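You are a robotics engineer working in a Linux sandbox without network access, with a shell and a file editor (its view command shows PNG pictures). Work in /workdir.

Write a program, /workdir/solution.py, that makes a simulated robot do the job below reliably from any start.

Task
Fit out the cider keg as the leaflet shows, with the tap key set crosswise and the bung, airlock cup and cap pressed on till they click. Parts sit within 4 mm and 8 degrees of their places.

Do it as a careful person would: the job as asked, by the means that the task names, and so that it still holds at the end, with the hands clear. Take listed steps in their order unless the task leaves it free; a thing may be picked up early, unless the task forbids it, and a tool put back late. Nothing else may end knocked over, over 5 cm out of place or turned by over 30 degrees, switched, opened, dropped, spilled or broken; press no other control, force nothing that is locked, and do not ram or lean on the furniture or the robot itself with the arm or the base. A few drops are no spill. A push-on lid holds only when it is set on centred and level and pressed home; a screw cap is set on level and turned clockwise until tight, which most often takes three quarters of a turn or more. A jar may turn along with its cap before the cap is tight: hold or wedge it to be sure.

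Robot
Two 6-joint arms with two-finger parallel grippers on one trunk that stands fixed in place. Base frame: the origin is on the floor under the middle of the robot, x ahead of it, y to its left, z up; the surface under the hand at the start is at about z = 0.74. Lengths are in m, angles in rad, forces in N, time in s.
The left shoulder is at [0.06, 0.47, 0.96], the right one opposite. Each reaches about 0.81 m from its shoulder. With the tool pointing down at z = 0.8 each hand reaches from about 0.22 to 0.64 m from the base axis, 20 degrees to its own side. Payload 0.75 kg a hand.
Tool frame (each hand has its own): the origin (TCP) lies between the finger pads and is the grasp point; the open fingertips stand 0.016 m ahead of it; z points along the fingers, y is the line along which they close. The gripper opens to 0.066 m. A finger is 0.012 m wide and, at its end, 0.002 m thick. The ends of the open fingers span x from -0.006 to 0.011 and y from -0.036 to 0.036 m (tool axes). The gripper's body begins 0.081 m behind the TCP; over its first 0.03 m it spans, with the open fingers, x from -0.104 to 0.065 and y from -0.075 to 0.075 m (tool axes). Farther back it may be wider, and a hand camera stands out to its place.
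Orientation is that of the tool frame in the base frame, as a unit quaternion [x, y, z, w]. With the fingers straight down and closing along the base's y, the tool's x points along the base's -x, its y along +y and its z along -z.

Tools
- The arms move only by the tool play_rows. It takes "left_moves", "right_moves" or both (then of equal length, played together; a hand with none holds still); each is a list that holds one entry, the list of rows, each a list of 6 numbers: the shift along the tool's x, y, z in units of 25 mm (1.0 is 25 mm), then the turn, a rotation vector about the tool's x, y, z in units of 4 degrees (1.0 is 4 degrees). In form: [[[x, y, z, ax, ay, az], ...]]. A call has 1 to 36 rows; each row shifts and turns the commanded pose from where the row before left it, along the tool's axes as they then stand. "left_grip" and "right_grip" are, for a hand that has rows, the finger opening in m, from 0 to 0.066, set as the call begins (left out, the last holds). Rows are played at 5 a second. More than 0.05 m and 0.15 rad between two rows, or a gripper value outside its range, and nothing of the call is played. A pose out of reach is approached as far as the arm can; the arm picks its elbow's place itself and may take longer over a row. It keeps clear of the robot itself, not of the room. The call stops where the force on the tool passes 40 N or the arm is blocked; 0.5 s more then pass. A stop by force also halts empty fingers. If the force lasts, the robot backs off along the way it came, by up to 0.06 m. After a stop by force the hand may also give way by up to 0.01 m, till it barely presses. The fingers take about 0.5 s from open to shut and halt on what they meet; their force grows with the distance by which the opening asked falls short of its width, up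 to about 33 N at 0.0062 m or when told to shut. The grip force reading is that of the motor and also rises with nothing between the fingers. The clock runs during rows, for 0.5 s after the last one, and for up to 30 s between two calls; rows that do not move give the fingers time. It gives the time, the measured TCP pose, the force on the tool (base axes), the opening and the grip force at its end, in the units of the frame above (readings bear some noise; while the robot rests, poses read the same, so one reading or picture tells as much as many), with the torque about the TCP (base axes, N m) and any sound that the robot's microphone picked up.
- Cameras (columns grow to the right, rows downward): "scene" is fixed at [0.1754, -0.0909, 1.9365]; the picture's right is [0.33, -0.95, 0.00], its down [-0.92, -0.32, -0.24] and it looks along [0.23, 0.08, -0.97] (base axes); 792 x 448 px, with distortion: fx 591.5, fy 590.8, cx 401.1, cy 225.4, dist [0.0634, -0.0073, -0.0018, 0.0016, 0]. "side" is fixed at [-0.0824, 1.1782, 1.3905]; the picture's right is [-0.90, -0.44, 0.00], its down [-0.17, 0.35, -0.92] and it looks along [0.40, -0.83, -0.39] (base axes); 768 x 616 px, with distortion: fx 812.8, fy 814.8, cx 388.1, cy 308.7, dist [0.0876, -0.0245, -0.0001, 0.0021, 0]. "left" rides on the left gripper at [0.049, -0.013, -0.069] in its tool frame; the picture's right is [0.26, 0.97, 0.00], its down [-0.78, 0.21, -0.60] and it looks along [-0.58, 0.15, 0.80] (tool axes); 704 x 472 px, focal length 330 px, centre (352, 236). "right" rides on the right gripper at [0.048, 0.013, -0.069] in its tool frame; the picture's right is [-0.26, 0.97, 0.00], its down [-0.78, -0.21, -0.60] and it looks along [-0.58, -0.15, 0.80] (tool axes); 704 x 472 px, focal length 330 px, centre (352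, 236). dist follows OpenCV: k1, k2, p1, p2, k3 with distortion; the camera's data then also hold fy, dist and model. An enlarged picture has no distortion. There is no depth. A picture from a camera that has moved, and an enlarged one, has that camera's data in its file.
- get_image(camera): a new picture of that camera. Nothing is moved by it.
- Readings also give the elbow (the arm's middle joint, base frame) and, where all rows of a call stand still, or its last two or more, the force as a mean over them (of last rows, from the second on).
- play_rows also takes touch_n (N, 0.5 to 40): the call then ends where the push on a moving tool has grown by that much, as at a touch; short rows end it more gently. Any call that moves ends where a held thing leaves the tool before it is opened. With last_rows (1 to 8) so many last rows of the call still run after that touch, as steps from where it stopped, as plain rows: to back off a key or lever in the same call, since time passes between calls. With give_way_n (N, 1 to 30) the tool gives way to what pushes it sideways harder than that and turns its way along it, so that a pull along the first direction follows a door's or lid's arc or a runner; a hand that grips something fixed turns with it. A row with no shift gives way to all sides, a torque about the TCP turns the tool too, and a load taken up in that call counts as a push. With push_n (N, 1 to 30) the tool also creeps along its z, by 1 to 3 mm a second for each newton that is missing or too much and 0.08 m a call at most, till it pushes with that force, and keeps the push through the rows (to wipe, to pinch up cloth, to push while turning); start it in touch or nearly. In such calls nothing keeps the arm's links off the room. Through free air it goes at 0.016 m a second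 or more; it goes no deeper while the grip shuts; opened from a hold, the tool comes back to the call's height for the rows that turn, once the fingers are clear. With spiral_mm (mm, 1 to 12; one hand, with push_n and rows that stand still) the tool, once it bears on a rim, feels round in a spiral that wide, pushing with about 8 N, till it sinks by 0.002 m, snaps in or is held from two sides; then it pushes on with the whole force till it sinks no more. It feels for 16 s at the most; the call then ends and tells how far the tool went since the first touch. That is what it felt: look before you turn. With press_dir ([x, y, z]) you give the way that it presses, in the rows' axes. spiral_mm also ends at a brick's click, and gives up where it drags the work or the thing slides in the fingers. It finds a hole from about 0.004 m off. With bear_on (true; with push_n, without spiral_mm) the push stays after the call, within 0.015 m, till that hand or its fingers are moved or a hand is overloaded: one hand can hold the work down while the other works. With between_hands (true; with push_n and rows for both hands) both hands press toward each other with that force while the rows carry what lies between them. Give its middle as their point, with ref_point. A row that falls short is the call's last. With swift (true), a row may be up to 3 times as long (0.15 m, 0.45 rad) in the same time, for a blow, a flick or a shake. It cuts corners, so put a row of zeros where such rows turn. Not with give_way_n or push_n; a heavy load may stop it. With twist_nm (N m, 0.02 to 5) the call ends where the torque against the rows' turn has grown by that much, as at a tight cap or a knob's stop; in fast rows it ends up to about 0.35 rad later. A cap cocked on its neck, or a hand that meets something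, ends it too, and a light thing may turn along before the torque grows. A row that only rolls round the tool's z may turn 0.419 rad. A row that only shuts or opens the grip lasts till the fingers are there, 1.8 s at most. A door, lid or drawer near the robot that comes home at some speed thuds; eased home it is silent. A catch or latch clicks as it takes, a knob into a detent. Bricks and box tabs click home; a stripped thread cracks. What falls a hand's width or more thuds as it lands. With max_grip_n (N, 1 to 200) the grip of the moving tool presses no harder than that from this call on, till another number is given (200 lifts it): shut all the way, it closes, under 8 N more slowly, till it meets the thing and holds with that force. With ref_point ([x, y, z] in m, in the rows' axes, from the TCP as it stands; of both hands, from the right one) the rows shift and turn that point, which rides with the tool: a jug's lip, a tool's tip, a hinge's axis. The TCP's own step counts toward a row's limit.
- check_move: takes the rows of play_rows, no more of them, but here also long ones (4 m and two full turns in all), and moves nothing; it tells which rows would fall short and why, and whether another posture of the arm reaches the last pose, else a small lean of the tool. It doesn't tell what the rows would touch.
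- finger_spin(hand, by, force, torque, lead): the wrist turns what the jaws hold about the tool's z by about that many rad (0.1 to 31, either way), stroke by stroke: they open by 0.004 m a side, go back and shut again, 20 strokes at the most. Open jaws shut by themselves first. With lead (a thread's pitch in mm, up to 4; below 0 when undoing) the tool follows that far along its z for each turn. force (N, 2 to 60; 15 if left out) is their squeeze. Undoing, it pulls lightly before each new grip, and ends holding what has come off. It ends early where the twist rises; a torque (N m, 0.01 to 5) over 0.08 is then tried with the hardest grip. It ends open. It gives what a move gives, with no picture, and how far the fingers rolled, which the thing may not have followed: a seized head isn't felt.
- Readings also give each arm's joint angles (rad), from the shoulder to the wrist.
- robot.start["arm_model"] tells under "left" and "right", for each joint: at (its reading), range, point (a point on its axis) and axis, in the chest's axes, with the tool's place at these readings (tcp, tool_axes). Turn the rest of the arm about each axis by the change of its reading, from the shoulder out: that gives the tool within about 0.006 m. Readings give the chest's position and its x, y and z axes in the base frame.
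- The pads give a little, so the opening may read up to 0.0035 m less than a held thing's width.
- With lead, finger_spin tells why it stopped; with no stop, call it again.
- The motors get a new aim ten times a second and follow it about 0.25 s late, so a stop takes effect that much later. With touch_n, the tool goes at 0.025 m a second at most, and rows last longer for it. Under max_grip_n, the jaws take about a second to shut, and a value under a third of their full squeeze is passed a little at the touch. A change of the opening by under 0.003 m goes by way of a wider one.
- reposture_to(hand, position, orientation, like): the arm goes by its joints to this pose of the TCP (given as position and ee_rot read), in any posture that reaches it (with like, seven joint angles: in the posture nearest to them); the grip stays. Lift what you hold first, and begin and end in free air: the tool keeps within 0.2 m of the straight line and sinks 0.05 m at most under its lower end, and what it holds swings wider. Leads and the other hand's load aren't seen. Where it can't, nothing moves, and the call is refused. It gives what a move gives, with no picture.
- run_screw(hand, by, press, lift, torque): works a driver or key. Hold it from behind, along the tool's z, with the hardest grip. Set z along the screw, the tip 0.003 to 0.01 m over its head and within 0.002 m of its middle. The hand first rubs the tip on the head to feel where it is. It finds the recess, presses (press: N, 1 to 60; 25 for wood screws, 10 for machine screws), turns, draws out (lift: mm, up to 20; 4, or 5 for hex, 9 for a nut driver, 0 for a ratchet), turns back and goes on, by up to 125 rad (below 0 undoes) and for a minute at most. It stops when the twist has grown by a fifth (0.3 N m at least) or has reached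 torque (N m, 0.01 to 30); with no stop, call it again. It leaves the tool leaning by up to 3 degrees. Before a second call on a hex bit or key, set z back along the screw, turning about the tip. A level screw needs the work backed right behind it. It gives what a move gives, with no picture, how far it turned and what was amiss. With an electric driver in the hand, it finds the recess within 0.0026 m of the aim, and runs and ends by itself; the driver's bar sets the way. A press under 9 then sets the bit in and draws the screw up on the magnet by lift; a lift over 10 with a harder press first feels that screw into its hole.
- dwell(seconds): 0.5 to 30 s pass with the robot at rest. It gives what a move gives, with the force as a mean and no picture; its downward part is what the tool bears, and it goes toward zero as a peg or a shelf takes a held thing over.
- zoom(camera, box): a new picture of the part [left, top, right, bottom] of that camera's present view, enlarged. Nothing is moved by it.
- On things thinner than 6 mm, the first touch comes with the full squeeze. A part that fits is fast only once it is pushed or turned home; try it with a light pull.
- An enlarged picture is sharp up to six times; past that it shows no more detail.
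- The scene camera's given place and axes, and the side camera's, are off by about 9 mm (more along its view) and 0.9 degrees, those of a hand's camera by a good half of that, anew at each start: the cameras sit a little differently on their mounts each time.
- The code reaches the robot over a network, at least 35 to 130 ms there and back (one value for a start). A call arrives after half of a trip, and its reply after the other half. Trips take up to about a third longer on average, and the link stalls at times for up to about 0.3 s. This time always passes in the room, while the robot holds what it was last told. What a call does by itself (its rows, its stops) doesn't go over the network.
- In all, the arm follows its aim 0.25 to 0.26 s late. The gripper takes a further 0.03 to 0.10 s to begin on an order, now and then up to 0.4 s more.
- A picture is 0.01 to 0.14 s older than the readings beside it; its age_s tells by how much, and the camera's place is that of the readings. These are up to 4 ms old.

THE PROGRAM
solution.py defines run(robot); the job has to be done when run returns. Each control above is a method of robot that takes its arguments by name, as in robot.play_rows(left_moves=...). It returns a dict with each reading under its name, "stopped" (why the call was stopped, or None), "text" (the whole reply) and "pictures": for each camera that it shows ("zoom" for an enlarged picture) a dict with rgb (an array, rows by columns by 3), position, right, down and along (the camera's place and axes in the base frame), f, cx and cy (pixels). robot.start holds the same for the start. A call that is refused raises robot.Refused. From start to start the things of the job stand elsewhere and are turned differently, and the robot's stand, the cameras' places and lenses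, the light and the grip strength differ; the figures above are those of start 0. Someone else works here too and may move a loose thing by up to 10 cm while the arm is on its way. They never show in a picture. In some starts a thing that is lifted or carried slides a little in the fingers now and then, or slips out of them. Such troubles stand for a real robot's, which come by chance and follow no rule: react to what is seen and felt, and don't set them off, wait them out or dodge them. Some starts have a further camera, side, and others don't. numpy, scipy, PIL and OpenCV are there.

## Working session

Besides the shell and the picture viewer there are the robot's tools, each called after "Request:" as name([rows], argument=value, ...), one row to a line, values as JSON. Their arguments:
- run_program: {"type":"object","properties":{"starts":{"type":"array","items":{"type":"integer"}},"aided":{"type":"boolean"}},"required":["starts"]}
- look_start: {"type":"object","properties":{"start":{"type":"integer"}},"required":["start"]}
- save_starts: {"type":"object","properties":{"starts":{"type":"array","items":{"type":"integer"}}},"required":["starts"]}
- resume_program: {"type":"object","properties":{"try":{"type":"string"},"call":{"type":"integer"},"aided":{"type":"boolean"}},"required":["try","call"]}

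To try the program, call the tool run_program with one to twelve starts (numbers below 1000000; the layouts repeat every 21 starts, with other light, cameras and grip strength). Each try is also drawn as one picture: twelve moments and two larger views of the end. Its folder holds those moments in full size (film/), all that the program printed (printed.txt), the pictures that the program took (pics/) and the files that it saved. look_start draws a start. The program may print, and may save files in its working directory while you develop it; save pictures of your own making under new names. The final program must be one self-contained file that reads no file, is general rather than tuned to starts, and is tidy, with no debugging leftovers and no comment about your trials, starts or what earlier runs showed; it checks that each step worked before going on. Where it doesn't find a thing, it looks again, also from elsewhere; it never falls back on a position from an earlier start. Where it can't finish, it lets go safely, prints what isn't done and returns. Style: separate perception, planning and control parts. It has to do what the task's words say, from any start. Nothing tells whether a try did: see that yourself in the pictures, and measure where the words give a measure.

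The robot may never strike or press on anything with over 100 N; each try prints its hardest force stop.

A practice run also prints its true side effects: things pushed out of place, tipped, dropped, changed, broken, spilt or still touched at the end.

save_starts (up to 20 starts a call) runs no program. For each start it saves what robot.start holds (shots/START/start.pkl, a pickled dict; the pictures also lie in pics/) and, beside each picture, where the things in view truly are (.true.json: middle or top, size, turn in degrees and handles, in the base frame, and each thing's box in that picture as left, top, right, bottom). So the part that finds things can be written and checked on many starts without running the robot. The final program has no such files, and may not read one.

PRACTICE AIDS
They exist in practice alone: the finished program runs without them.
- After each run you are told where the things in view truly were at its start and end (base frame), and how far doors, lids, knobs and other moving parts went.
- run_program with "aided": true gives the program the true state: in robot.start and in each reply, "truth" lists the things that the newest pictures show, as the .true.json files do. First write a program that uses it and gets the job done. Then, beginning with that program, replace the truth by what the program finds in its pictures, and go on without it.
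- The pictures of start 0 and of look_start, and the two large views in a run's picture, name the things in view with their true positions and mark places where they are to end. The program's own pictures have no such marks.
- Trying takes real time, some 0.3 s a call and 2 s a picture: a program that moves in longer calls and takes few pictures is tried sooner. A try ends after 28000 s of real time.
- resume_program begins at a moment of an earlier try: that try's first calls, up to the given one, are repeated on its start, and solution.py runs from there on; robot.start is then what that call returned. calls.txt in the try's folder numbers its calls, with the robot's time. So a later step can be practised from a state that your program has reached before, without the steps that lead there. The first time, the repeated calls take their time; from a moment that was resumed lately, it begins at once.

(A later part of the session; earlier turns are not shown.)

```bash
cd /workdir && cat src/f_plan.py
```

```text
# ======================================================================================
# Planning: grips, hand-overs, viewpoints and paths
# ======================================================================================

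class Seat:
    """Where a part belongs: on which thing, at which pose, and how far it slides in.

    fall: how far above its place it is let go. A part that clicks and falls is then pressed
    with the fingertips, because a hand that grips it would pry the parts below it loose.
    hold: the height at which it can be gripped in its seat, under the parts on top of it.
    """

    def __init__(self, base, position, depth, turn=0, clicks=False, fall=0, hold=None):
        self.base, self.depth, self.clicks, self.fall, self.hold = base, depth * MM, clicks, fall * MM, hold
        self.frame = pose(np.array(position) * MM, rot_about(2, turn * DEG))


SEATS = {"key": Seat("keg", (141.7, 0, 52), 24, turn=90),
         "thermometer": Seat("keg", (-51.8, 0, 123), 60),
         "bung": Seat("keg", (0, 0, 162.9), 17, clicks=True, hold=28),
         "cup": Seat("bung", (0, 0, 8.3), 22, clicks=True, fall=8, hold=38),
         "bell": Seat("cup", (0, 0, 39), 40, fall=6),
         "cap": Seat("cup", (0, 0, 64), 8, clicks=True, fall=6)}


class Grip:
    """A way to hold a part: the tool's pose in the part's frame, and the width it closes on.

    pitch is the angle from the part's downward axis to the fingers; above zero the hand's
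    camera faces the part's lower end.
    """

    def __init__(self, point, width, pitch, turn=0, cost=0.0, fits=True):
        axes = leaning(turn * DEG, pitch * DEG)
        self.frame, self.width = pose(np.array(point) * MM - axes @ PAD, axes), width * MM
        self.fits = fits and 0 <= pitch <= 80
        self.cost = cost + (0.5 * ((pitch - 30) / 30) ** 2 if self.fits else 1.0)

    def opening(self, room):
        return min(self.width + 2 * room, WIDEST)


def grips_at(point, width, pitches, **more):
    return [Grip(point, width, pitch, **more) for pitch in pitches]


FROM_ABOVE = [0, 15, 30, 40, 50, 60, 70, 80, -20, -45, -70]
FROM_BELOW = [90, 115, 135, 155, 180, -155, -135, -115, -90]
GRIPS = {"key": [*grips_at((0, 0, 40), 12, FROM_ABOVE), *grips_at((0, 0, 40), 44, FROM_ABOVE, turn=90, cost=0.4),
                 *grips_at((-15, 0, 40), 12, FROM_ABOVE[1:8] + [90], cost=0.8),
                 *grips_at((15, 0, 40), 12, [-30, -50, -70, -90], cost=0.8),
                 *grips_at((0, 0, 11), 14, FROM_BELOW, fits=False),
                 *grips_at((0, 0, 11), 14, FROM_BELOW, turn=90, fits=False)],
         "thermometer": [*grips_at((0, 0, 70), 40, FROM_ABOVE), *grips_at((0, 0, 25), 6, FROM_BELOW, fits=False),
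                         *grips_at((0, 0, 48), 6, [90, -90, 115, -115], fits=False)],
         "bung": [*grips_at((0, 0, 29.5), 36, FROM_ABOVE), *grips_at((0, 0, 8), 26, FROM_BELOW, fits=False)],
         "cup": [*grips_at((0, 0, 58), 36, FROM_ABOVE), *grips_at((0, 0, 34), 36, FROM_BELOW, fits=False)],
         "bell": [*grips_at((0, 0, 41), 22, FROM_ABOVE), *grips_at((0, 0, 10), 22, FROM_BELOW, fits=False)],
         "cap": [*grips_at((0, 0, 17), 42, FROM_ABOVE), *grips_at((0, 0, 8), 42, FROM_BELOW, fits=False)]}

FIXTURES = Shape(box((-300, 1000), (-700, 700), (640, 740)), box((-300, 170), (-650, 650), (700, 765)),
                 *(box((-25, 145), (y - 85, y + 85), (740, 930), rounding=60) for y in (470, -470)))
ROOMS = (11 * MM, 4.5 * MM)
STAND_OFF, LIFT, HOVER = 55 * MM, 45 * MM, 5 * MM
LEAST_CLEARANCE, EASY_CLEARANCE = 1.0 * MM, 14 * MM
HAND_OVER_COST = 6.0


def other(side):
    return "right" if side == "left" else "left"


def spins(name, step=10):
    """The turns about its axis that leave a part looking the same."""
    return pose(rotation=rot_about(2, np.arange(0, 360, 180 if name == "key" else step) * DEG))


def backed(tool, by):
    return shifted(tool, -by * tool[..., :3, 2])


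def outline(name):
    """A part as small balls in its own frame."""
    points = np.vstack([SHAPES[name].edges(np.array(eye), 7 * MM)[0] for eye in ((1.0, 0, 0), (0, 1.0, 0))])
    return np.c_[np.unique(points.round(4), axis=0), np.full(len(np.unique(points.round(4), axis=0)), 0.5 * MM)]


def gap(centres, radii, obstacles):
    """For each set of balls, the least distance to the obstacles (shape, pose), up to 60 mm."""
    least = np.full(centres.shape[:-2], 60 * MM)
    for shape, frame in obstacles:
        near = np.linalg.norm(centres - apply(frame, shape.middle), axis=-1) < shape.radius + radii + least[..., None]
        distance = np.full(near.shape, np.inf)
        distance[near] = shape.distance(apply(inverse(frame), centres[near]), 0.11)
        least = np.minimum(least, (distance - radii).min(-1))
    return least


def padded(balls):
    """The radii of balls on the hand, grown with their distance from the fingertips."""
    return balls[:, 3] + 0.035 * np.maximum(np.linalg.norm(balls[:, :3], axis=1) - 25 * MM, 0)


def tightness(clearance):
    return np.where(clearance > LEAST_CLEARANCE, 1.5 * np.maximum(1 - clearance / EASY_CLEARANCE, 0) ** 2, np.inf)


def hands_apart(taker, taken_opening, giver, held_opening):
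    """The cost of the taker's tool coming to its poses beside the giver's, and of the giver leaving."""
    balls, costs = hand_balls(round(taken_opening / MM)), []
    relative = inverse(giver) @ taker
    for opening, frames in ((held_opening, (relative, backed(relative, 25 * MM))),
                            (held_opening + 2 * ROOMS[1], (relative, shifted(relative, 20 * MM * UP)))):
        centres = apply(np.stack(frames), balls[:, :3])
        costs.append(gap(centres, padded(balls), [(hand_shape(round(opening / MM)), np.eye(4))]).min(0))
    return 2 * tightness(np.minimum(*costs) - 1.5 * MM)


@functools.lru_cache(None)
def hand_over_costs(name):
    """What it costs to pass a part from each grip (rows) to each grip (columns)."""
    grips, turns = GRIPS[name], spins(name, 45)
    return np.array([[hands_apart(turns @ taker.frame, taker.opening(ROOMS[0]), giver.frame, giver.width).min()
                      for taker in grips] for giver in grips]) + HAND_OVER_COST


class Choice:
    """One way of doing a thing with one hand."""

    def __init__(self, cost, side=None, grip=None, frame=None, opening=None):
        self.cost, self.side, self.grip, self.frame, self.opening = cost, side, grip, frame, opening


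class Planner:
    """Chooses poses and paths from the belief. All joint angles here are the true ones."""

    def __init__(self, belief):
        self.belief, self.arms = belief, belief.arms
        self.random = np.random.default_rng(0)

    def posture(self, side):
        return self.belief.joints[side] + self.belief.value[side]

    def load(self, side):
        return next((name for name in PARTS if name in self.belief and self.belief.parent[name] == side), None)

    def obstacles(self, *but):
        return [(FIXTURES, np.eye(4)), *self.belief.things(*but)]

    def clearance(self, side, joints, opening, obstacles, load=None):
        """How far the arm, with a load (name, pose in the hand), stays from the obstacles."""
        balls = hand_balls(round(opening / MM))
        if load is not None:
            points = outline(load[0])
            balls = np.vstack([balls, np.c_[apply(load[1], points[:, :3]), points[:, 3]]])
        elbow, wrist, tool, _ = self.arms[side].chain(joints)
        forearm = wrist[..., None, :] + np.linspace(0.15, 1, 6)[:, None] * (elbow - wrist)[..., None, :]
        return gap(np.concatenate([apply(tool, balls[:, :3]), forearm], -2), np.r_[padded(balls), [42 * MM] * 6],
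                   obstacles)

    def strain(self, side, tools):
        """The joints for sequences of poses (steps, ..., 4, 4) and how awkward each sequence is."""
        arm = self.arms[side]
        joints = arm.joints(tools)
        ease = arm.ease(joints).min(0)
        smooth = np.nan_to_num(np.abs(np.diff(joints, axis=0)).max((0, -1), initial=0), nan=9) < 1.0
        twist = np.nan_to_num(0.1 * joints[0, ..., 3] ** 2 + 0.03 * joints[0, ..., 5] ** 2)
        return joints, np.where((ease > 0.1) & smooth, twist + 2 * np.maximum(1 - ease / 0.5, 0) ** 2, np.inf)

    def rate(self, side, tools, width, obstacles, lifted=None, load=None):
        """The cost and the finger opening for reaching each tool pose along its z.

        lifted: where the tool goes with the load; only the shut hand has to fit there.
        """
        steps = [tools, backed(tools, 0.35 * STAND_OFF), backed(tools, STAND_OFF)]
        joints, cost = self.strain(side, np.stack(steps[::-1] + [tools] + (lifted or [])))
        some, opening = np.isfinite(cost), np.zeros(len(tools))
        if not some.any():
            return cost, opening
        options = [min(width + 2 * room, WIDEST) for room in ROOMS]
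        tight = np.array([tightness(self.clearance(side, joints[:3, some], option, obstacles).min(0)) + 0.5 * rank
                          for rank, option in enumerate(options)])
        cost[some] += tight.min(0)
        opening[some] = np.array(options)[tight.argmin(0)]
        some = np.isfinite(cost)
        if lifted and some.any():
            others = [thing for thing in obstacles if thing[0] is not SHAPES[load]]
            cost[some] += 0.5 * tightness(self.clearance(side, joints[4:, some], width, others).min(0))
        return cost, opening

    def best_spin(self, side, name, part, frame, width, obstacles, rise, grip=None):
        """The best turn of a grip (the tool's pose in the part's frame) about a part's axis."""
        frames = spins(name) @ frame
        tools = part @ frames
        lifted = [shifted(tools, rise * share) for share in (0.4, 1)]
        cost, opening = self.rate(side, tools, width, [*obstacles, (SHAPES[name], part)], lifted, name)
        best = cost.argmin()
        return Choice(cost[best], side, grip, frames[best], opening[best])

    def fitting(self, side, name, frame, width):
        """How a hand that holds the part by this grip best sets it into its seat."""
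        seat = SEATS[name]
        part = shifted(self.belief[seat.base] @ seat.frame, seat.fall * UP)
        return self.best_spin(side, name, part, frame, width, self.obstacles(name), (seat.depth + 15 * MM) * UP)

    def nearest(self, name, frames, width):
        """The easiest of some tool poses, given in the frame of a part that stays where it is."""
        frames, best = (spins(name)[:, None] @ np.array(frames)).reshape(-1, 4, 4), Choice(np.inf)
        tools = self.belief[name] @ frames
        for side in SIDES:
            cost, openings = self.rate(side, tools, width, self.obstacles())
            cost += 1 + tools[:, 2, 2] + 3 * np.linalg.norm(tools[:, :3, 3] - self.belief[side][:3, 3], axis=1)
            i = cost.argmin()
            best = min(best, Choice(cost[i], side, None, frames[i], openings[i]), key=lambda option: option.cost)
        return best

    def tapping(self, name):
        """The hand and pose that put the shut fingertips just over the top of a part."""
        top = (SHAPES[name].high[2] + HOVER) * UP
        turns = leaning(0, np.arange(10, 75, 10) * DEG)
        return self.nearest(name, pose(top - turns @ FINGERTIP, turns), 0)

    def holding(self, name):
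        """The hand and pose that grip a part in its seat."""
        grips = grips_at((0, 0, SEATS[name].hold), 36, range(30, 85, 10))
        choice = self.nearest(name, [grip.frame for grip in grips], grips[0].width)
        choice.grip = grips[0]
        return choice

    def parting(self, side, name, grip):
        """The finger opening for letting a part go and drawing back."""
        tool = self.belief[side]
        return self.rate(side, tool[None], grip.width, self.obstacles(name))[1][0] or grip.opening(ROOMS[1])

    def prospects(self, name, hand_overs):
        """For each hand and grip, the cost of fitting the part with at most so many hand-overs."""
        own = np.array([grip.cost for grip in GRIPS[name]])
        costs = {side: own + [self.fitting(side, name, grip.frame, grip.width).cost if grip.fits else np.inf
                              for grip in GRIPS[name]] for side in SIDES}
        for _ in range(hand_overs):
            costs = {side: np.minimum(costs[side], own + (hand_over_costs(name) + costs[other(side)]).min(1))
                     for side in SIDES}
        return costs

    def picking(self, name):
        """The hand and grip to take a part with, so that it can be fitted afterwards."""
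        part, obstacles, best = self.belief[name], self.obstacles(name), Choice(np.inf)
        rise = (LIFT + (SEATS[name].depth if self.belief.parent[name] else 0)) * UP
        for hand_overs in (0, 2):
            for side, costs in self.prospects(name, hand_overs).items():
                for grip, cost in sorted(zip(GRIPS[name], costs), key=lambda pair: pair[1]):
                    if cost < best.cost:
                        choice = self.best_spin(side, name, part, grip.frame, grip.width, obstacles, rise, grip)
                        choice.cost += cost
                        best = min(best, choice, key=lambda option: option.cost)
            if best.cost < HAND_OVER_COST + 2:
                break
        return best

    def meeting(self, name, giver, width):
        """Where the giver holds a part out, and how the other hand takes it: (tool pose, choice)."""
        taker, held = other(giver), self.belief.value[name]
        options = []
        for grip, cost in zip(GRIPS[name], self.prospects(name, 1)[taker]):
            if np.isfinite(cost):
                frames = spins(name, 15) @ grip.frame
                costs = cost + hands_apart(frames, grip.opening(ROOMS[0]), inverse(held), width)
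                options += [Choice(c, taker, grip, f, grip.opening(ROOMS[0])) for c, f in zip(costs, frames) if c < np.inf]
        options = sorted(options, key=lambda option: option.cost)[:40]
        if not options:
            return None, None
        count, draw = 6000, self.random.uniform
        drawn = self.random.integers(len(options), size=count)
        axes = leaning(draw(-1.2, 1.2, count) - SIDES[giver] * 1.3, draw(0, 1.9, count))
        offers = pose(draw((0.26, -0.14, 1.0), (0.46, 0.14, 1.2), (count, 3)), axes @ rot_about(2, draw(-3, 3, count)))
        takes = offers @ held @ np.array([option.frame for option in options])[drawn]
        give_joints, give_cost = self.strain(giver, np.stack([offers, backed(offers, STAND_OFF)]))
        take_joints, take_cost = self.strain(taker, np.stack([takes, backed(takes, 1.5 * STAND_OFF)]))
        skyward = (takes @ self.belief.value[taker + " camera"])[:, 2, 2]
        costs = give_cost + take_cost + np.array([option.cost for option in options])[drawn] + np.maximum(skyward + 0.6, 0)
        obstacles = self.obstacles(name)
        for i in np.argsort(costs)[:60]:
            choice, links = options[drawn[i]], self.arms[giver].body(give_joints[0, i], width)[1:]
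            if np.isfinite(costs[i]) and min(
                    self.clearance(giver, give_joints[:, i], WIDEST, obstacles, (name, held)).min(),
                    self.clearance(taker, take_joints[:, i], WIDEST, obstacles + links).min()) > 25 * MM:
                return offers[i], choice
        return None, None

    def viewpoints(self, side, point, distances):
        """Free postures from which a hand's camera sees the point past its fingers, the easiest first."""
        tries, draw = 3000, self.random.uniform
        toward = point - self.arms[side].shoulder
        axes = leaning(np.arctan2(toward[1], toward[0]) + draw(-1.4, 1.4, tries), draw(-0.4, 1.1, tries))
        axes = axes @ rot_about(2, draw(-1.2, 1.2, tries))
        ahead = self.belief.value[side + " camera"][:3, 3] + np.outer(
            draw(*distances, tries), unit(np.array([-0.3, 0.12 * SIDES[side], 0.95])))
        joints, cost = self.strain(side, pose(point - (axes @ ahead[..., None])[..., 0], axes)[None])
        joints = joints[0][np.argsort(cost)[:min(400, np.sum(cost < 1.2))]]
        return joints[self.clearance(side, joints, WIDEST, self.surroundings(side)) > 50 * MM]

    def least_known(self, side, postures, name):
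        """The posture in which it is least sure where the hand's camera would see a thing."""
        belief, doubts = copy.copy(self.belief), []
        for joints in postures:
            belief.joints = {**belief.joints, side: joints - belief.value[side]}
            doubts.append(np.diag(belief.doubt(name, side + " camera")) @ np.repeat([1, 0.02], 3))
        return postures[np.argmax(doubts)]

    def farthest_clear(self, side, tools):
        """The joints for the last of a row of poses up to which the way is free, or None."""
        joints, load = self.arms[side].joints(np.array(tools)), self.load(side)
        good = np.logical_and.accumulate(self.arms[side].ease(joints) > 0.1)
        if not good[0]:
            return None
        clearance = self.clearance(side, joints[good], self.belief.opening[side], self.surroundings(side),
                                   load and (load, self.belief.value[load]))
        return joints[np.sum(np.logical_and.accumulate(clearance[1:] > min(clearance[0], 15 * MM) - 2 * MM))]

    def elbow_room(self, side):
        """How far the arm and its load now are from everything else."""
        load = self.load(side)
        return self.clearance(side, self.posture(side)[None], self.belief.opening[side], self.surroundings(side),
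                              load and (load, self.belief.value[load]))[0]

    def surroundings(self, side):
        return self.obstacles(self.load(side)) + self.belief.body(other(side))

    def path(self, side, goal, opening, wanted):
        """Joint waypoints to the goal that keep about the wanted clearance, or None."""
        start, obstacles, load = self.posture(side), self.surroundings(side), self.load(side)
        load = load and (load, self.belief.value[load])
        arm = self.arms[side]
        ends = self.clearance(side, np.array([start, goal]), opening, obstacles, load)
        low, high = arm.limits[:, 0] + 0.1, arm.limits[:, 1] - 0.1

        def raised(joints, by):
            return np.clip(joints + by * np.array([0, -1, 0.25, 0, 0, 0]), low, high) if by else joints

        lifts = sorted(itertools.product((0, 0.15, 0.35, 0.7), repeat=2), key=sum)
        routes = [[start, raised(start, a), raised(goal, b), goal] for a, b in lifts]
        for _ in range(60):
            vias = [raised(q + self.random.normal(0, 0.25, 6), self.random.uniform(0.1, 0.9)) for q in (start, goal)]
            routes.append([start, *np.where(np.arange(6) == 4, np.maximum(vias, 0.3), vias), goal])
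        for share in (1, 0.4):
            for route in routes:
                joints = np.vstack([np.linspace(a, b, 2 + int(np.abs(b - a).max() / 0.03)) for a, b in zip(route, route[1:])])
                steps = np.linalg.norm(np.diff(arm.tool(joints)[:, :3, 3], axis=0), axis=1)
                gone = np.r_[0, np.cumsum(steps)]
                need = np.minimum(np.minimum(ends[0] - 2 * MM + 0.15 * share * gone,
                                             ends[1] - 2 * MM + 0.15 * share * (gone[-1] - gone)), share * wanted)
                if all((self.clearance(side, joints[part], opening, obstacles, load) >= need[part]).all()
                       for part in (slice(None, None, 5), slice(None))):
                    return joints
        return None
```

```bash
cd /workdir && cat src/e_sight.py src/d_belief.py
```

```text
# ======================================================================================
# Perception: finding things and keeping track of them
# ======================================================================================

TABLE_LOW, TABLE_HIGH = np.array([0.17, -0.68]), np.array([0.92, 0.68])
CELL = 2.5 * MM

# Colours as log(red / green) and log(blue / green), less those of the table, and how many
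# times as strong they can look.
TINTS = {"keg": (0.42, -0.39, 1.2), "tall block": (0.26, -0.26, 1.2), "low block": (0.23, -0.23, 1.2),
         "key": (0.39, -0.36, 1.2), "thermometer": (0.13, -0.08, 2.2), "bung": (0.67, -0.36, 1.3),
         "cup": (0.08, -0.06, 3.2), "bell": (0.28, -0.72, 1.5), "cap": (0.84, -0.11, 1.4),
         "leaflet": (0.13, -0.1, 2.0)}

# The ways a thing can rest: its tilt, and the angles (degrees) that it may be turned to.
ANY_WAY, HALF_WAY = range(0, 360, 15), range(0, 180, 15)
RESTS = {"keg": [(0, range(0, 360, 10))], "tall block": [(0, range(0, 180, 8))],
         "low block": [(0, range(0, 90, 10))], "leaflet": [(0, range(-126, -50, 4))],
         "key": [(80, ANY_WAY), (180, HALF_WAY)],
         "thermometer": [(0, [0]), (180, [0]), (74, ANY_WAY)],
         "bung": [(0, [0]), (180, [0]), (66, ANY_WAY), (90, ANY_WAY)],
         "cup": [(0, [0]), (180, [0]), (90, ANY_WAY)],
         "bell": [(0, [0]), (180, [0]), (90, ANY_WAY)],
         "cap": [(0, [0]), (180, [0]), (90, ANY_WAY)]}

KEY_HOLES = np.array([[33, 0, 48], [-33, 0, 48]]) * MM
IN_HOLE = spread(0.7 * MM, (1 * DEG, 1 * DEG, 10 * DEG))

FIT_NOISE = spread(0.2 * MM, 0.15 * DEG)
SLID = spread((3 * MM, 0.2 * MM, 3 * MM), (1 * DEG, 5 * DEG, 1 * DEG))
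ASKEW = spread((1.5 * MM, 1.5 * MM, 4 * MM), 4 * DEG)
READING_NOISE = spread(0.35 * MM, 0.1 * DEG)


@functools.lru_cache(None)
def filling(name):
    """Points all through a thing, in its own frame."""
    shape = SHAPES[name]
    points = np.random.default_rng(0).uniform(shape.low, shape.high, (6000, 3))
    return points[shape.distance(points) < 0][:500]


def resting(name, turn, spot):
    """The pose of a thing that rests on the table, turned so, with its middle over the spot."""
    shape = SHAPES[name]
    lowest = shape.low[2] if turn[2, 2] > 0.999 else (shape.edges(np.ones(3), 2 * MM)[0] @ turn[2]).min()
    return pose(np.r_[spot[:2] - (turn @ shape.middle)[:2], TABLE_Z - lowest], turn)


def colour_logs(rgb):
    logs = np.log(rgb + 10)
    return np.stack([logs[..., 0] - logs[..., 1], logs[..., 2] - logs[..., 1], logs.mean(-1)], -1)


def likeness(name, colours):
    """How well colours, less that of the table round them, go with a thing (0 to 1)."""
    tint, most = np.array(TINTS[name][:2]), TINTS[name][2]
    nearest = np.clip(colours[..., :2] @ tint / (tint @ tint), 0.8, most)[..., None] * tint
    alike = np.exp(-0.5 * np.sum((colours[..., :2] - nearest) ** 2, -1) / (0.028 + 0.11 * np.linalg.norm(tint)) ** 2)
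    return alike * np.clip(colours[..., 2] / 0.16, 0, 1) if SHAPES[name].clear else alike


class TableMap:
    """What a view shows of the table, as colours on a level grid."""

    def __init__(self, view, covers):
        self.view = view
        self.grid = np.stack(np.meshgrid(*(np.arange(a, b, CELL) for a, b in zip(TABLE_LOW, TABLE_HIGH)),
                                         TABLE_Z, indexing="ij"), -1)[:, :, 0]
        pixels = view.project(self.grid)
        coarse = self.grid[::2, ::2]
        behind = hidden(coarse.reshape(-1, 3), view.eye, covers).reshape(coarse.shape[:2])
        behind = behind.repeat(2, 0).repeat(2, 1)[:len(pixels), :pixels.shape[1]]
        self.free = view.contains(pixels) & ~behind
        logs = colour_logs(view.sample(pixels))
        usual = np.median(logs[self.free], 0) if self.free.any() else np.zeros(3)
        bare = (self.free & (np.linalg.norm(logs[..., :2] - usual[:2], axis=-1) < 0.06))[..., None].astype(np.float32)
        sums = cv2.GaussianBlur(np.concatenate([logs * bare, bare], -1), (0, 0), 16)
        self.ground = (sums[..., :3] + 0.01 * usual) / (sums[..., 3:] + 0.01)
        self.colours = logs - self.ground

    def ground_at(self, point):
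        behind = self.view.on_level(self.view.project(point), TABLE_Z)
        i, j = np.clip(((behind[:2] - TABLE_LOW) / CELL).astype(int), 0, np.array(self.free.shape) - 1)
        return self.ground[i, j]

    def spots(self, name, count):
        """The likeliest places of a thing's middle, by its colour and size."""
        shape = SHAPES[name]
        alike = (likeness(name, self.colours) * self.free).astype(np.float32)
        size = 0.3 * np.prod((shape.high - shape.low)[:2]) ** 0.5 / CELL
        score = cv2.GaussianBlur(alike, (0, 0), size) - cv2.GaussianBlur(alike, (0, 0), 2.5 * size)
        peaks = np.argwhere((score >= cv2.dilate(score, np.ones((4 * int(size) + 1,) * 2))) & (score > 0.04))
        peaks = peaks[np.argsort(-score[tuple(peaks.T)])[:count]]
        return [self.view.on_level(self.view.project(self.grid[i, j]), TABLE_Z + shape.middle[2]) for i, j in peaks]


class Sight:
    """Takes pictures and enters what they show into the belief."""

    def __init__(self, robot, belief):
        self.robot, self.belief = robot, belief
        self.lenses = {camera: View.of(robot.start["pictures"][camera]) for camera in ("scene", *SIDES)}
        belief.put("scene camera", self.lenses["scene"].frame, SCENE_CAMERA_ERROR)
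        self.mounts = {side: inverse(belief[side]) @ self.lenses[side].frame for side in SIDES}
        for side in SIDES:
            belief.put(side + " camera", self.mounts[side], HAND_CAMERA_ERROR, side)
            belief.put(side + " fingers", np.eye(4), spread(1e-5, 1e-5), side)

    def view(self, camera, point=None, half_width=None):
        """A new picture, enlarged round a point if one is given."""
        lens = self.lenses[camera].at(self.belief[camera + " camera"])
        half, middle = lens.size / 2, lens.size / 2
        if point is not None:
            half = half * np.clip(half_width / lens.pixel_size(point) / half.min(), 1 / 6, 1)
            middle = np.clip(lens.project(point), half, lens.size - half)
        if camera in SIDES and half[0] > 0.45 * lens.size[0]:
            picture = self.robot.get_image(camera=camera)["pictures"][camera]
        else:
            box_ = np.clip(np.r_[middle - half, middle + half], 0, np.tile(lens.size, 2)).round(1)
            picture = self.robot.zoom(camera=camera, box=box_.tolist())["pictures"]["zoom"]
        view = View.of(picture)
        if camera in SIDES:
            joints = self.belief.arms[camera].joints(view.frame @ inverse(self.mounts[camera]))
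            if np.abs(joints - self.belief.joints[camera]).max() < 0.05:
                self.belief.joints[camera] = joints
        view.camera = camera
        return view

    def aligned(self, view):
        return view.at(self.belief[view.camera + " camera"])

    def covers(self, camera, *but):
        """What may stand between a camera and a thing."""
        arms = [(*link, 1.5 * MM if side == camera else 8 * MM) for side in SIDES for link in self.belief.body(side)]
        return arms + [(*thing, 1.2 * MM) for thing in self.belief.things(*but)]

    def match(self, view, name, shape, covers, noise):
        """Fits a thing near where it is expected. Returns the fit and its prior covariance."""
        expected = self.belief[name]
        prior = self.belief.doubt(name, view.camera + " camera") + noise
        view, middle = self.aligned(view), apply(expected, shape.middle)
        to_middle = lever(middle - expected[:3, 3])[:3]
        across = (view.frame[:3, :2].T @ to_middle)
        doubt = np.sqrt(np.linalg.eigvalsh(across @ prior @ across.T)[-1])
        starts = [expected]
        if doubt > 0.8 * MM:
            cell = max(shape.radius / 70, doubt / 14, view.pixel_size(middle))
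            starts += [frame for _, frame in scan(view, shape, [expected], 3.5 * doubt, cell, covers)]
        reach = np.clip(3 * doubt, 1.5 * MM, max(shape.radius / 14, 2.5 * MM))
        fits = [fit_pose([view], shape, start, expected, prior, covers, reach) for start in starts]
        for fit in fits:
            step = step_between(expected, fit.frame)
            fit.score *= np.exp(-max(step @ np.linalg.solve(prior, step) - 9, 0) / 60) * min(fit.count / 25, 1)
        return max(fits, key=lambda fit: fit.score), prior

    def measure(self, view, name):
        """Corrects the belief by a thing's place in the view. False if it isn't seen there."""
        noise = FIT_NOISE if self.belief.parent[name] == view.camera else FIT_NOISE + READING_NOISE
        fit, prior = self.match(view, name, SHAPES[name], self.covers(view.camera, name), noise)
        if fit.score < least_score(name):
            return False
        self.belief.learn(name, view.camera + " camera", fit, prior)
        return True

    def check(self, camera, name):
        """Measures a thing in a new picture that is enlarged round it."""
        shape = SHAPES[name]
        doubt = np.sqrt(np.diag(self.belief.doubt(name, camera + " camera"))[:3].max())
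        middle = apply(self.belief[name], shape.middle)
        return self.measure(self.view(camera, middle, 1.1 * shape.radius + 3 * doubt + 5 * MM), name)

    def confirm(self, side, names, within=np.inf):
        """Measures things with a hand's camera and returns those that aren't seen.

        The scene camera is asked too if one isn't seen, or if the last one's place beside
        the first is less sure than within.
        """
        view = self.view(side)
        unseen = [name for name in names if not self.measure(view, name)]
        if unseen or np.diag(self.belief.doubt(names[-1], names[0]))[:2].max() > within ** 2:
            points = np.array([apply(self.belief[name], SHAPES[name].middle) for name in names])
            view = self.view("scene", points.mean(0), 0.13)
            unseen = [name for name in names if not self.measure(view, name) and name in unseen]
        return unseen

    def track(self, side, name):
        """Measures a part in a hand or in its seat, searching wider if it has shifted. False if it isn't seen."""
        view, covariance = self.view(side), self.belief.covariance.copy()
        doubt, pivot = (SLID, PAD) if self.belief.parent[name] in SIDES else (ASKEW, None)
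        for share in (0, 1, 4):
            self.belief.loosen(name, share * doubt, pivot)
            if self.measure(view, name):
                return True
        self.belief.covariance = covariance
        return False

    def measure_fingers(self, view):
        """Finds where a hand's camera sits by the fingers in its picture."""
        name = view.camera + " fingers"
        shape = finger_ends(round(self.belief.opening[view.camera] / MM, 1))
        fit, prior = self.match(view, name, shape, [], spread(0.1 * MM, 0.1 * DEG))
        if fit.score > 0.7:
            self.belief.learn(name, view.camera + " camera", fit, prior)
        return fit.score > 0.7

    def table_map(self, view, *but):
        covers = [(shape, frame, margin + 4 * MM) for shape, frame, margin in self.covers(view.camera, *but)]
        return TableMap(self.aligned(view), covers)

    def search(self, view, name, tries=3):
        """Looks for a thing all over the table that the view shows. False if it isn't there."""
        table, best = self.table_map(view, name), None
        for spot in table.spots(name, tries):
            close = self.view(view.camera, spot, 1.5 * SHAPES[name].radius + 20 * MM)
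            fit, prior = self.recognise(self.aligned(close), view.camera, name, spot, table)
            if best is None or fit.score > best[0].score:
                best = fit, prior, close
            if fit.score > least_score(name) + 0.15:
                break
        if best is None or best[0].score < least_score(name):
            return False
        fit, prior, close = best
        turn = fit.frame[:3, :3] if name in PARTS else rot_about(2, heading_of(fit.frame))
        self.belief.put(name, resting(name, turn, apply(fit.frame, SHAPES[name].middle)), prior)
        prior = self.belief.doubt(name, view.camera + " camera") + FIT_NOISE
        fit = fit_pose([self.aligned(close)], SHAPES[name], fit.frame, self.belief[name], prior,
                       self.covers(view.camera, name), 2 * MM)
        self.belief.learn(name, view.camera + " camera", fit, prior)
        return True

    def search_block(self, camera):
        """Looks for the key in the holes of the tall block. False if it isn't there."""
        view, fits = self.view(camera, apply(self.belief["tall block"], KEY_HOLES.mean(0)), 70 * MM), []
        for hole, turn in itertools.product(KEY_HOLES, range(0, 180, 30)):
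            self.belief.put("key", pose(hole, rot_about(2, turn * DEG)), IN_HOLE, "tall block")
            fit, _ = self.match(view, "key", SHAPES["key"], self.covers(camera, "key"), FIT_NOISE)
            fits.append((fit.score, self.belief.value["key"]))
        self.belief.put("key", max(fits, key=lambda pair: pair[0])[1], IN_HOLE, "tall block")
        if not self.measure(view, "key"):
            self.belief.drop("key")
        return "key" in self.belief

    def recognise(self, view, camera, name, spot, table):
        """The best fit of a thing near a spot, over all the ways that it can rest."""
        shape, covers = SHAPES[name], self.covers(camera, name)
        cell = max(shape.radius / 45, 0.7 * MM)
        best = Fit(None, None, 0.0, 0), None
        for tilt, headings in RESTS[name]:
            turns = [rot_about(2, heading * DEG) @ rot_about(0, tilt * DEG) for heading in headings]
            frames = [resting(name, turn, spot) for turn in turns]
            height, sway = (5 * MM, (2 if tilt % 180 == 0 else 7) * DEG) if name in PARTS else (0.3 * MM, 0.1 * DEG)
            rest = spread((50 * MM, 50 * MM, height), (sway, sway, 10 * DEG))
            slack = rest + self.level_doubt(camera, spot)
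            for _, start in scan(view, shape, frames, 0.6 * shape.radius + 10 * MM, cell, covers):
                turn = min(turns, key=lambda turn: -np.sum(turn * start[:3, :3]))
                middle = view.on_level(view.project(apply(start, shape.middle)), apply(frames[0], shape.middle)[2])
                expected = resting(name, turn, middle)
                fit = fit_pose([view], shape, expected, expected, slack, covers, 6 * cell, 4)
                inside = apply(fit.frame, filling(name))
                inside = inside[~hidden(inside, view.eye, covers) & view.contains(view.project(inside))]
                if len(inside) < 60:
                    continue
                colours = colour_logs(view.sample(view.project(inside)[None])) - table.ground_at(spot)
                fit.score *= min(1, likeness(name, colours).mean() / 0.3) * min(1, fit.count / 40)
                fit.score *= 1 if tilt == 0 or name == "thermometer" else 0.9
                if fit.score > best[0].score:
                    best = fit, rest
        return best

    def level_doubt(self, camera, point):
        """The covariance of the table's pose at a point, as a camera sees it."""
        frame, slope = self.belief.locate(camera + " camera")
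        slope = lever(point - frame[:3, 3]) @ slope
        return slope @ self.belief.covariance @ slope.T


PARTS = ["key", "thermometer", "bung", "cup", "bell", "cap"]


def least_score(name):
    return 0.36 if SHAPES[name].clear else 0.5


def heading_of(frame):
    return np.arctan2(frame[1, 0], frame[0, 0])


# ======================================================================================
# Perception: what is known of the arms, the cameras and the things
# ======================================================================================

JOINT_ERRORS = np.diag((np.array([1.2, 0.5, 0.6, 3.0, 2.0, 3.0]) * DEG) ** 2)
HAND_CAMERA_ERROR = spread(4 * MM, 0.45 * DEG)
SCENE_CAMERA_ERROR = spread(12 * MM, 0.8 * DEG)


class Belief:
    """A Kalman filter over the joint offsets, the camera mounts and the poses of things.

    Each pose is kept in the frame of its parent: the room (None), a hand or another thing.
    A hand's entry is its arm's six joint offsets.
    """

    def __init__(self, arms):
        self.arms, self.joints, self.opening = arms, {}, {}
        self.value, self.parent, self.slot, self.covariance = {}, {}, {}, np.zeros((0, 0))
        for side in arms:
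            self.put(side, np.zeros(6), JOINT_ERRORS)

    def put(self, name, value, covariance, parent=None):
        """Enters a thing anew, forgetting what was known of it."""
        if name not in self.slot:
            self.slot[name] = slice(len(self.covariance), len(self.covariance) + 6)
            self.covariance = np.pad(self.covariance, (0, 6))
        slot = self.slot[name]
        self.covariance[slot], self.covariance[:, slot] = 0, 0
        self.covariance[slot, slot] = covariance
        self.value[name], self.parent[name] = value, parent

    def drop(self, name):
        self.value.pop(name, None)

    def __contains__(self, name):
        return name in self.value and (self.parent[name] is None or self.parent[name] in self)

    def __getitem__(self, name):
        return self.locate(name)[0]

    def locate(self, name):
        """The pose in the room, and how it moves with the filter's state."""
        slope = np.zeros((6, len(self.covariance)))
        if name is None:
            return np.eye(4), slope
        if name in self.arms:
            joints = self.joints[name] + self.value[name]
            slope[:, self.slot[name]] = self.arms[name].jacobian(joints)
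            return self.arms[name].tool(joints), slope
        base, slope = self.locate(self.parent[name])
        frame = base @ self.value[name]
        slope = lever(frame[:3, 3] - base[:3, 3]) @ slope
        slope[:, self.slot[name]] = np.kron(np.eye(2), base[:3, :3])
        return frame, slope

    def things(self, *but):
        """Every known thing as (shape, pose)."""
        return [(shape, self[name]) for name, shape in SHAPES.items() if name in self and name not in but]

    def body(self, side):
        return self.arms[side].body(self.joints[side] + self.value[side], self.opening[side])

    def relative(self, name, other):
        """The thing's pose in the room, and how it moves with the state as seen from the other."""
        (frame, slope), (base, base_slope) = self.locate(name), self.locate(other)
        return frame, slope - lever(frame[:3, 3] - base[:3, 3]) @ base_slope

    def doubt(self, name, other):
        slope = self.relative(name, other)[1]
        return slope @ self.covariance @ slope.T

    def hand_over(self, name, parent):
        """Lets the thing ride on another parent from now on."""
        (frame, slope), base = self.relative(name, parent), self[parent]
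        change = np.eye(len(self.covariance))
        change[self.slot[name]] = np.kron(np.eye(2), base[:3, :3].T) @ slope
        self.covariance = change @ self.covariance @ change.T
        self.value[name], self.parent[name] = inverse(base) @ frame, parent

    def loosen(self, name, covariance, pivot=None):
        """Allows for the thing having moved, round a pivot; both are given in its parent's frame."""
        if pivot is not None:
            shift = lever(self.value[name][:3, 3] - pivot)
            covariance = shift @ covariance @ shift.T
        self.covariance[self.slot[name], self.slot[name]] += covariance

    def learn(self, name, other, fit, prior):
        """Takes in a fit of the thing as seen from the other, made under that prior covariance."""
        frame, slope = self.relative(name, other)
        gain = self.covariance @ slope.T @ np.linalg.inv(prior)
        step = step_between(frame, fit.frame)
        change = gain @ step
        curvature = spread(0.03 * np.linalg.norm(step[:3]), 0.03 * np.linalg.norm(step[3:]))
        self.covariance = self.covariance - gain @ (prior - fit.covariance - curvature) @ gain.T
        for key, value in self.value.items():
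            part = change[self.slot[key]]
            self.value[key] = value + part if key in self.arms else nudged(value, part)
```

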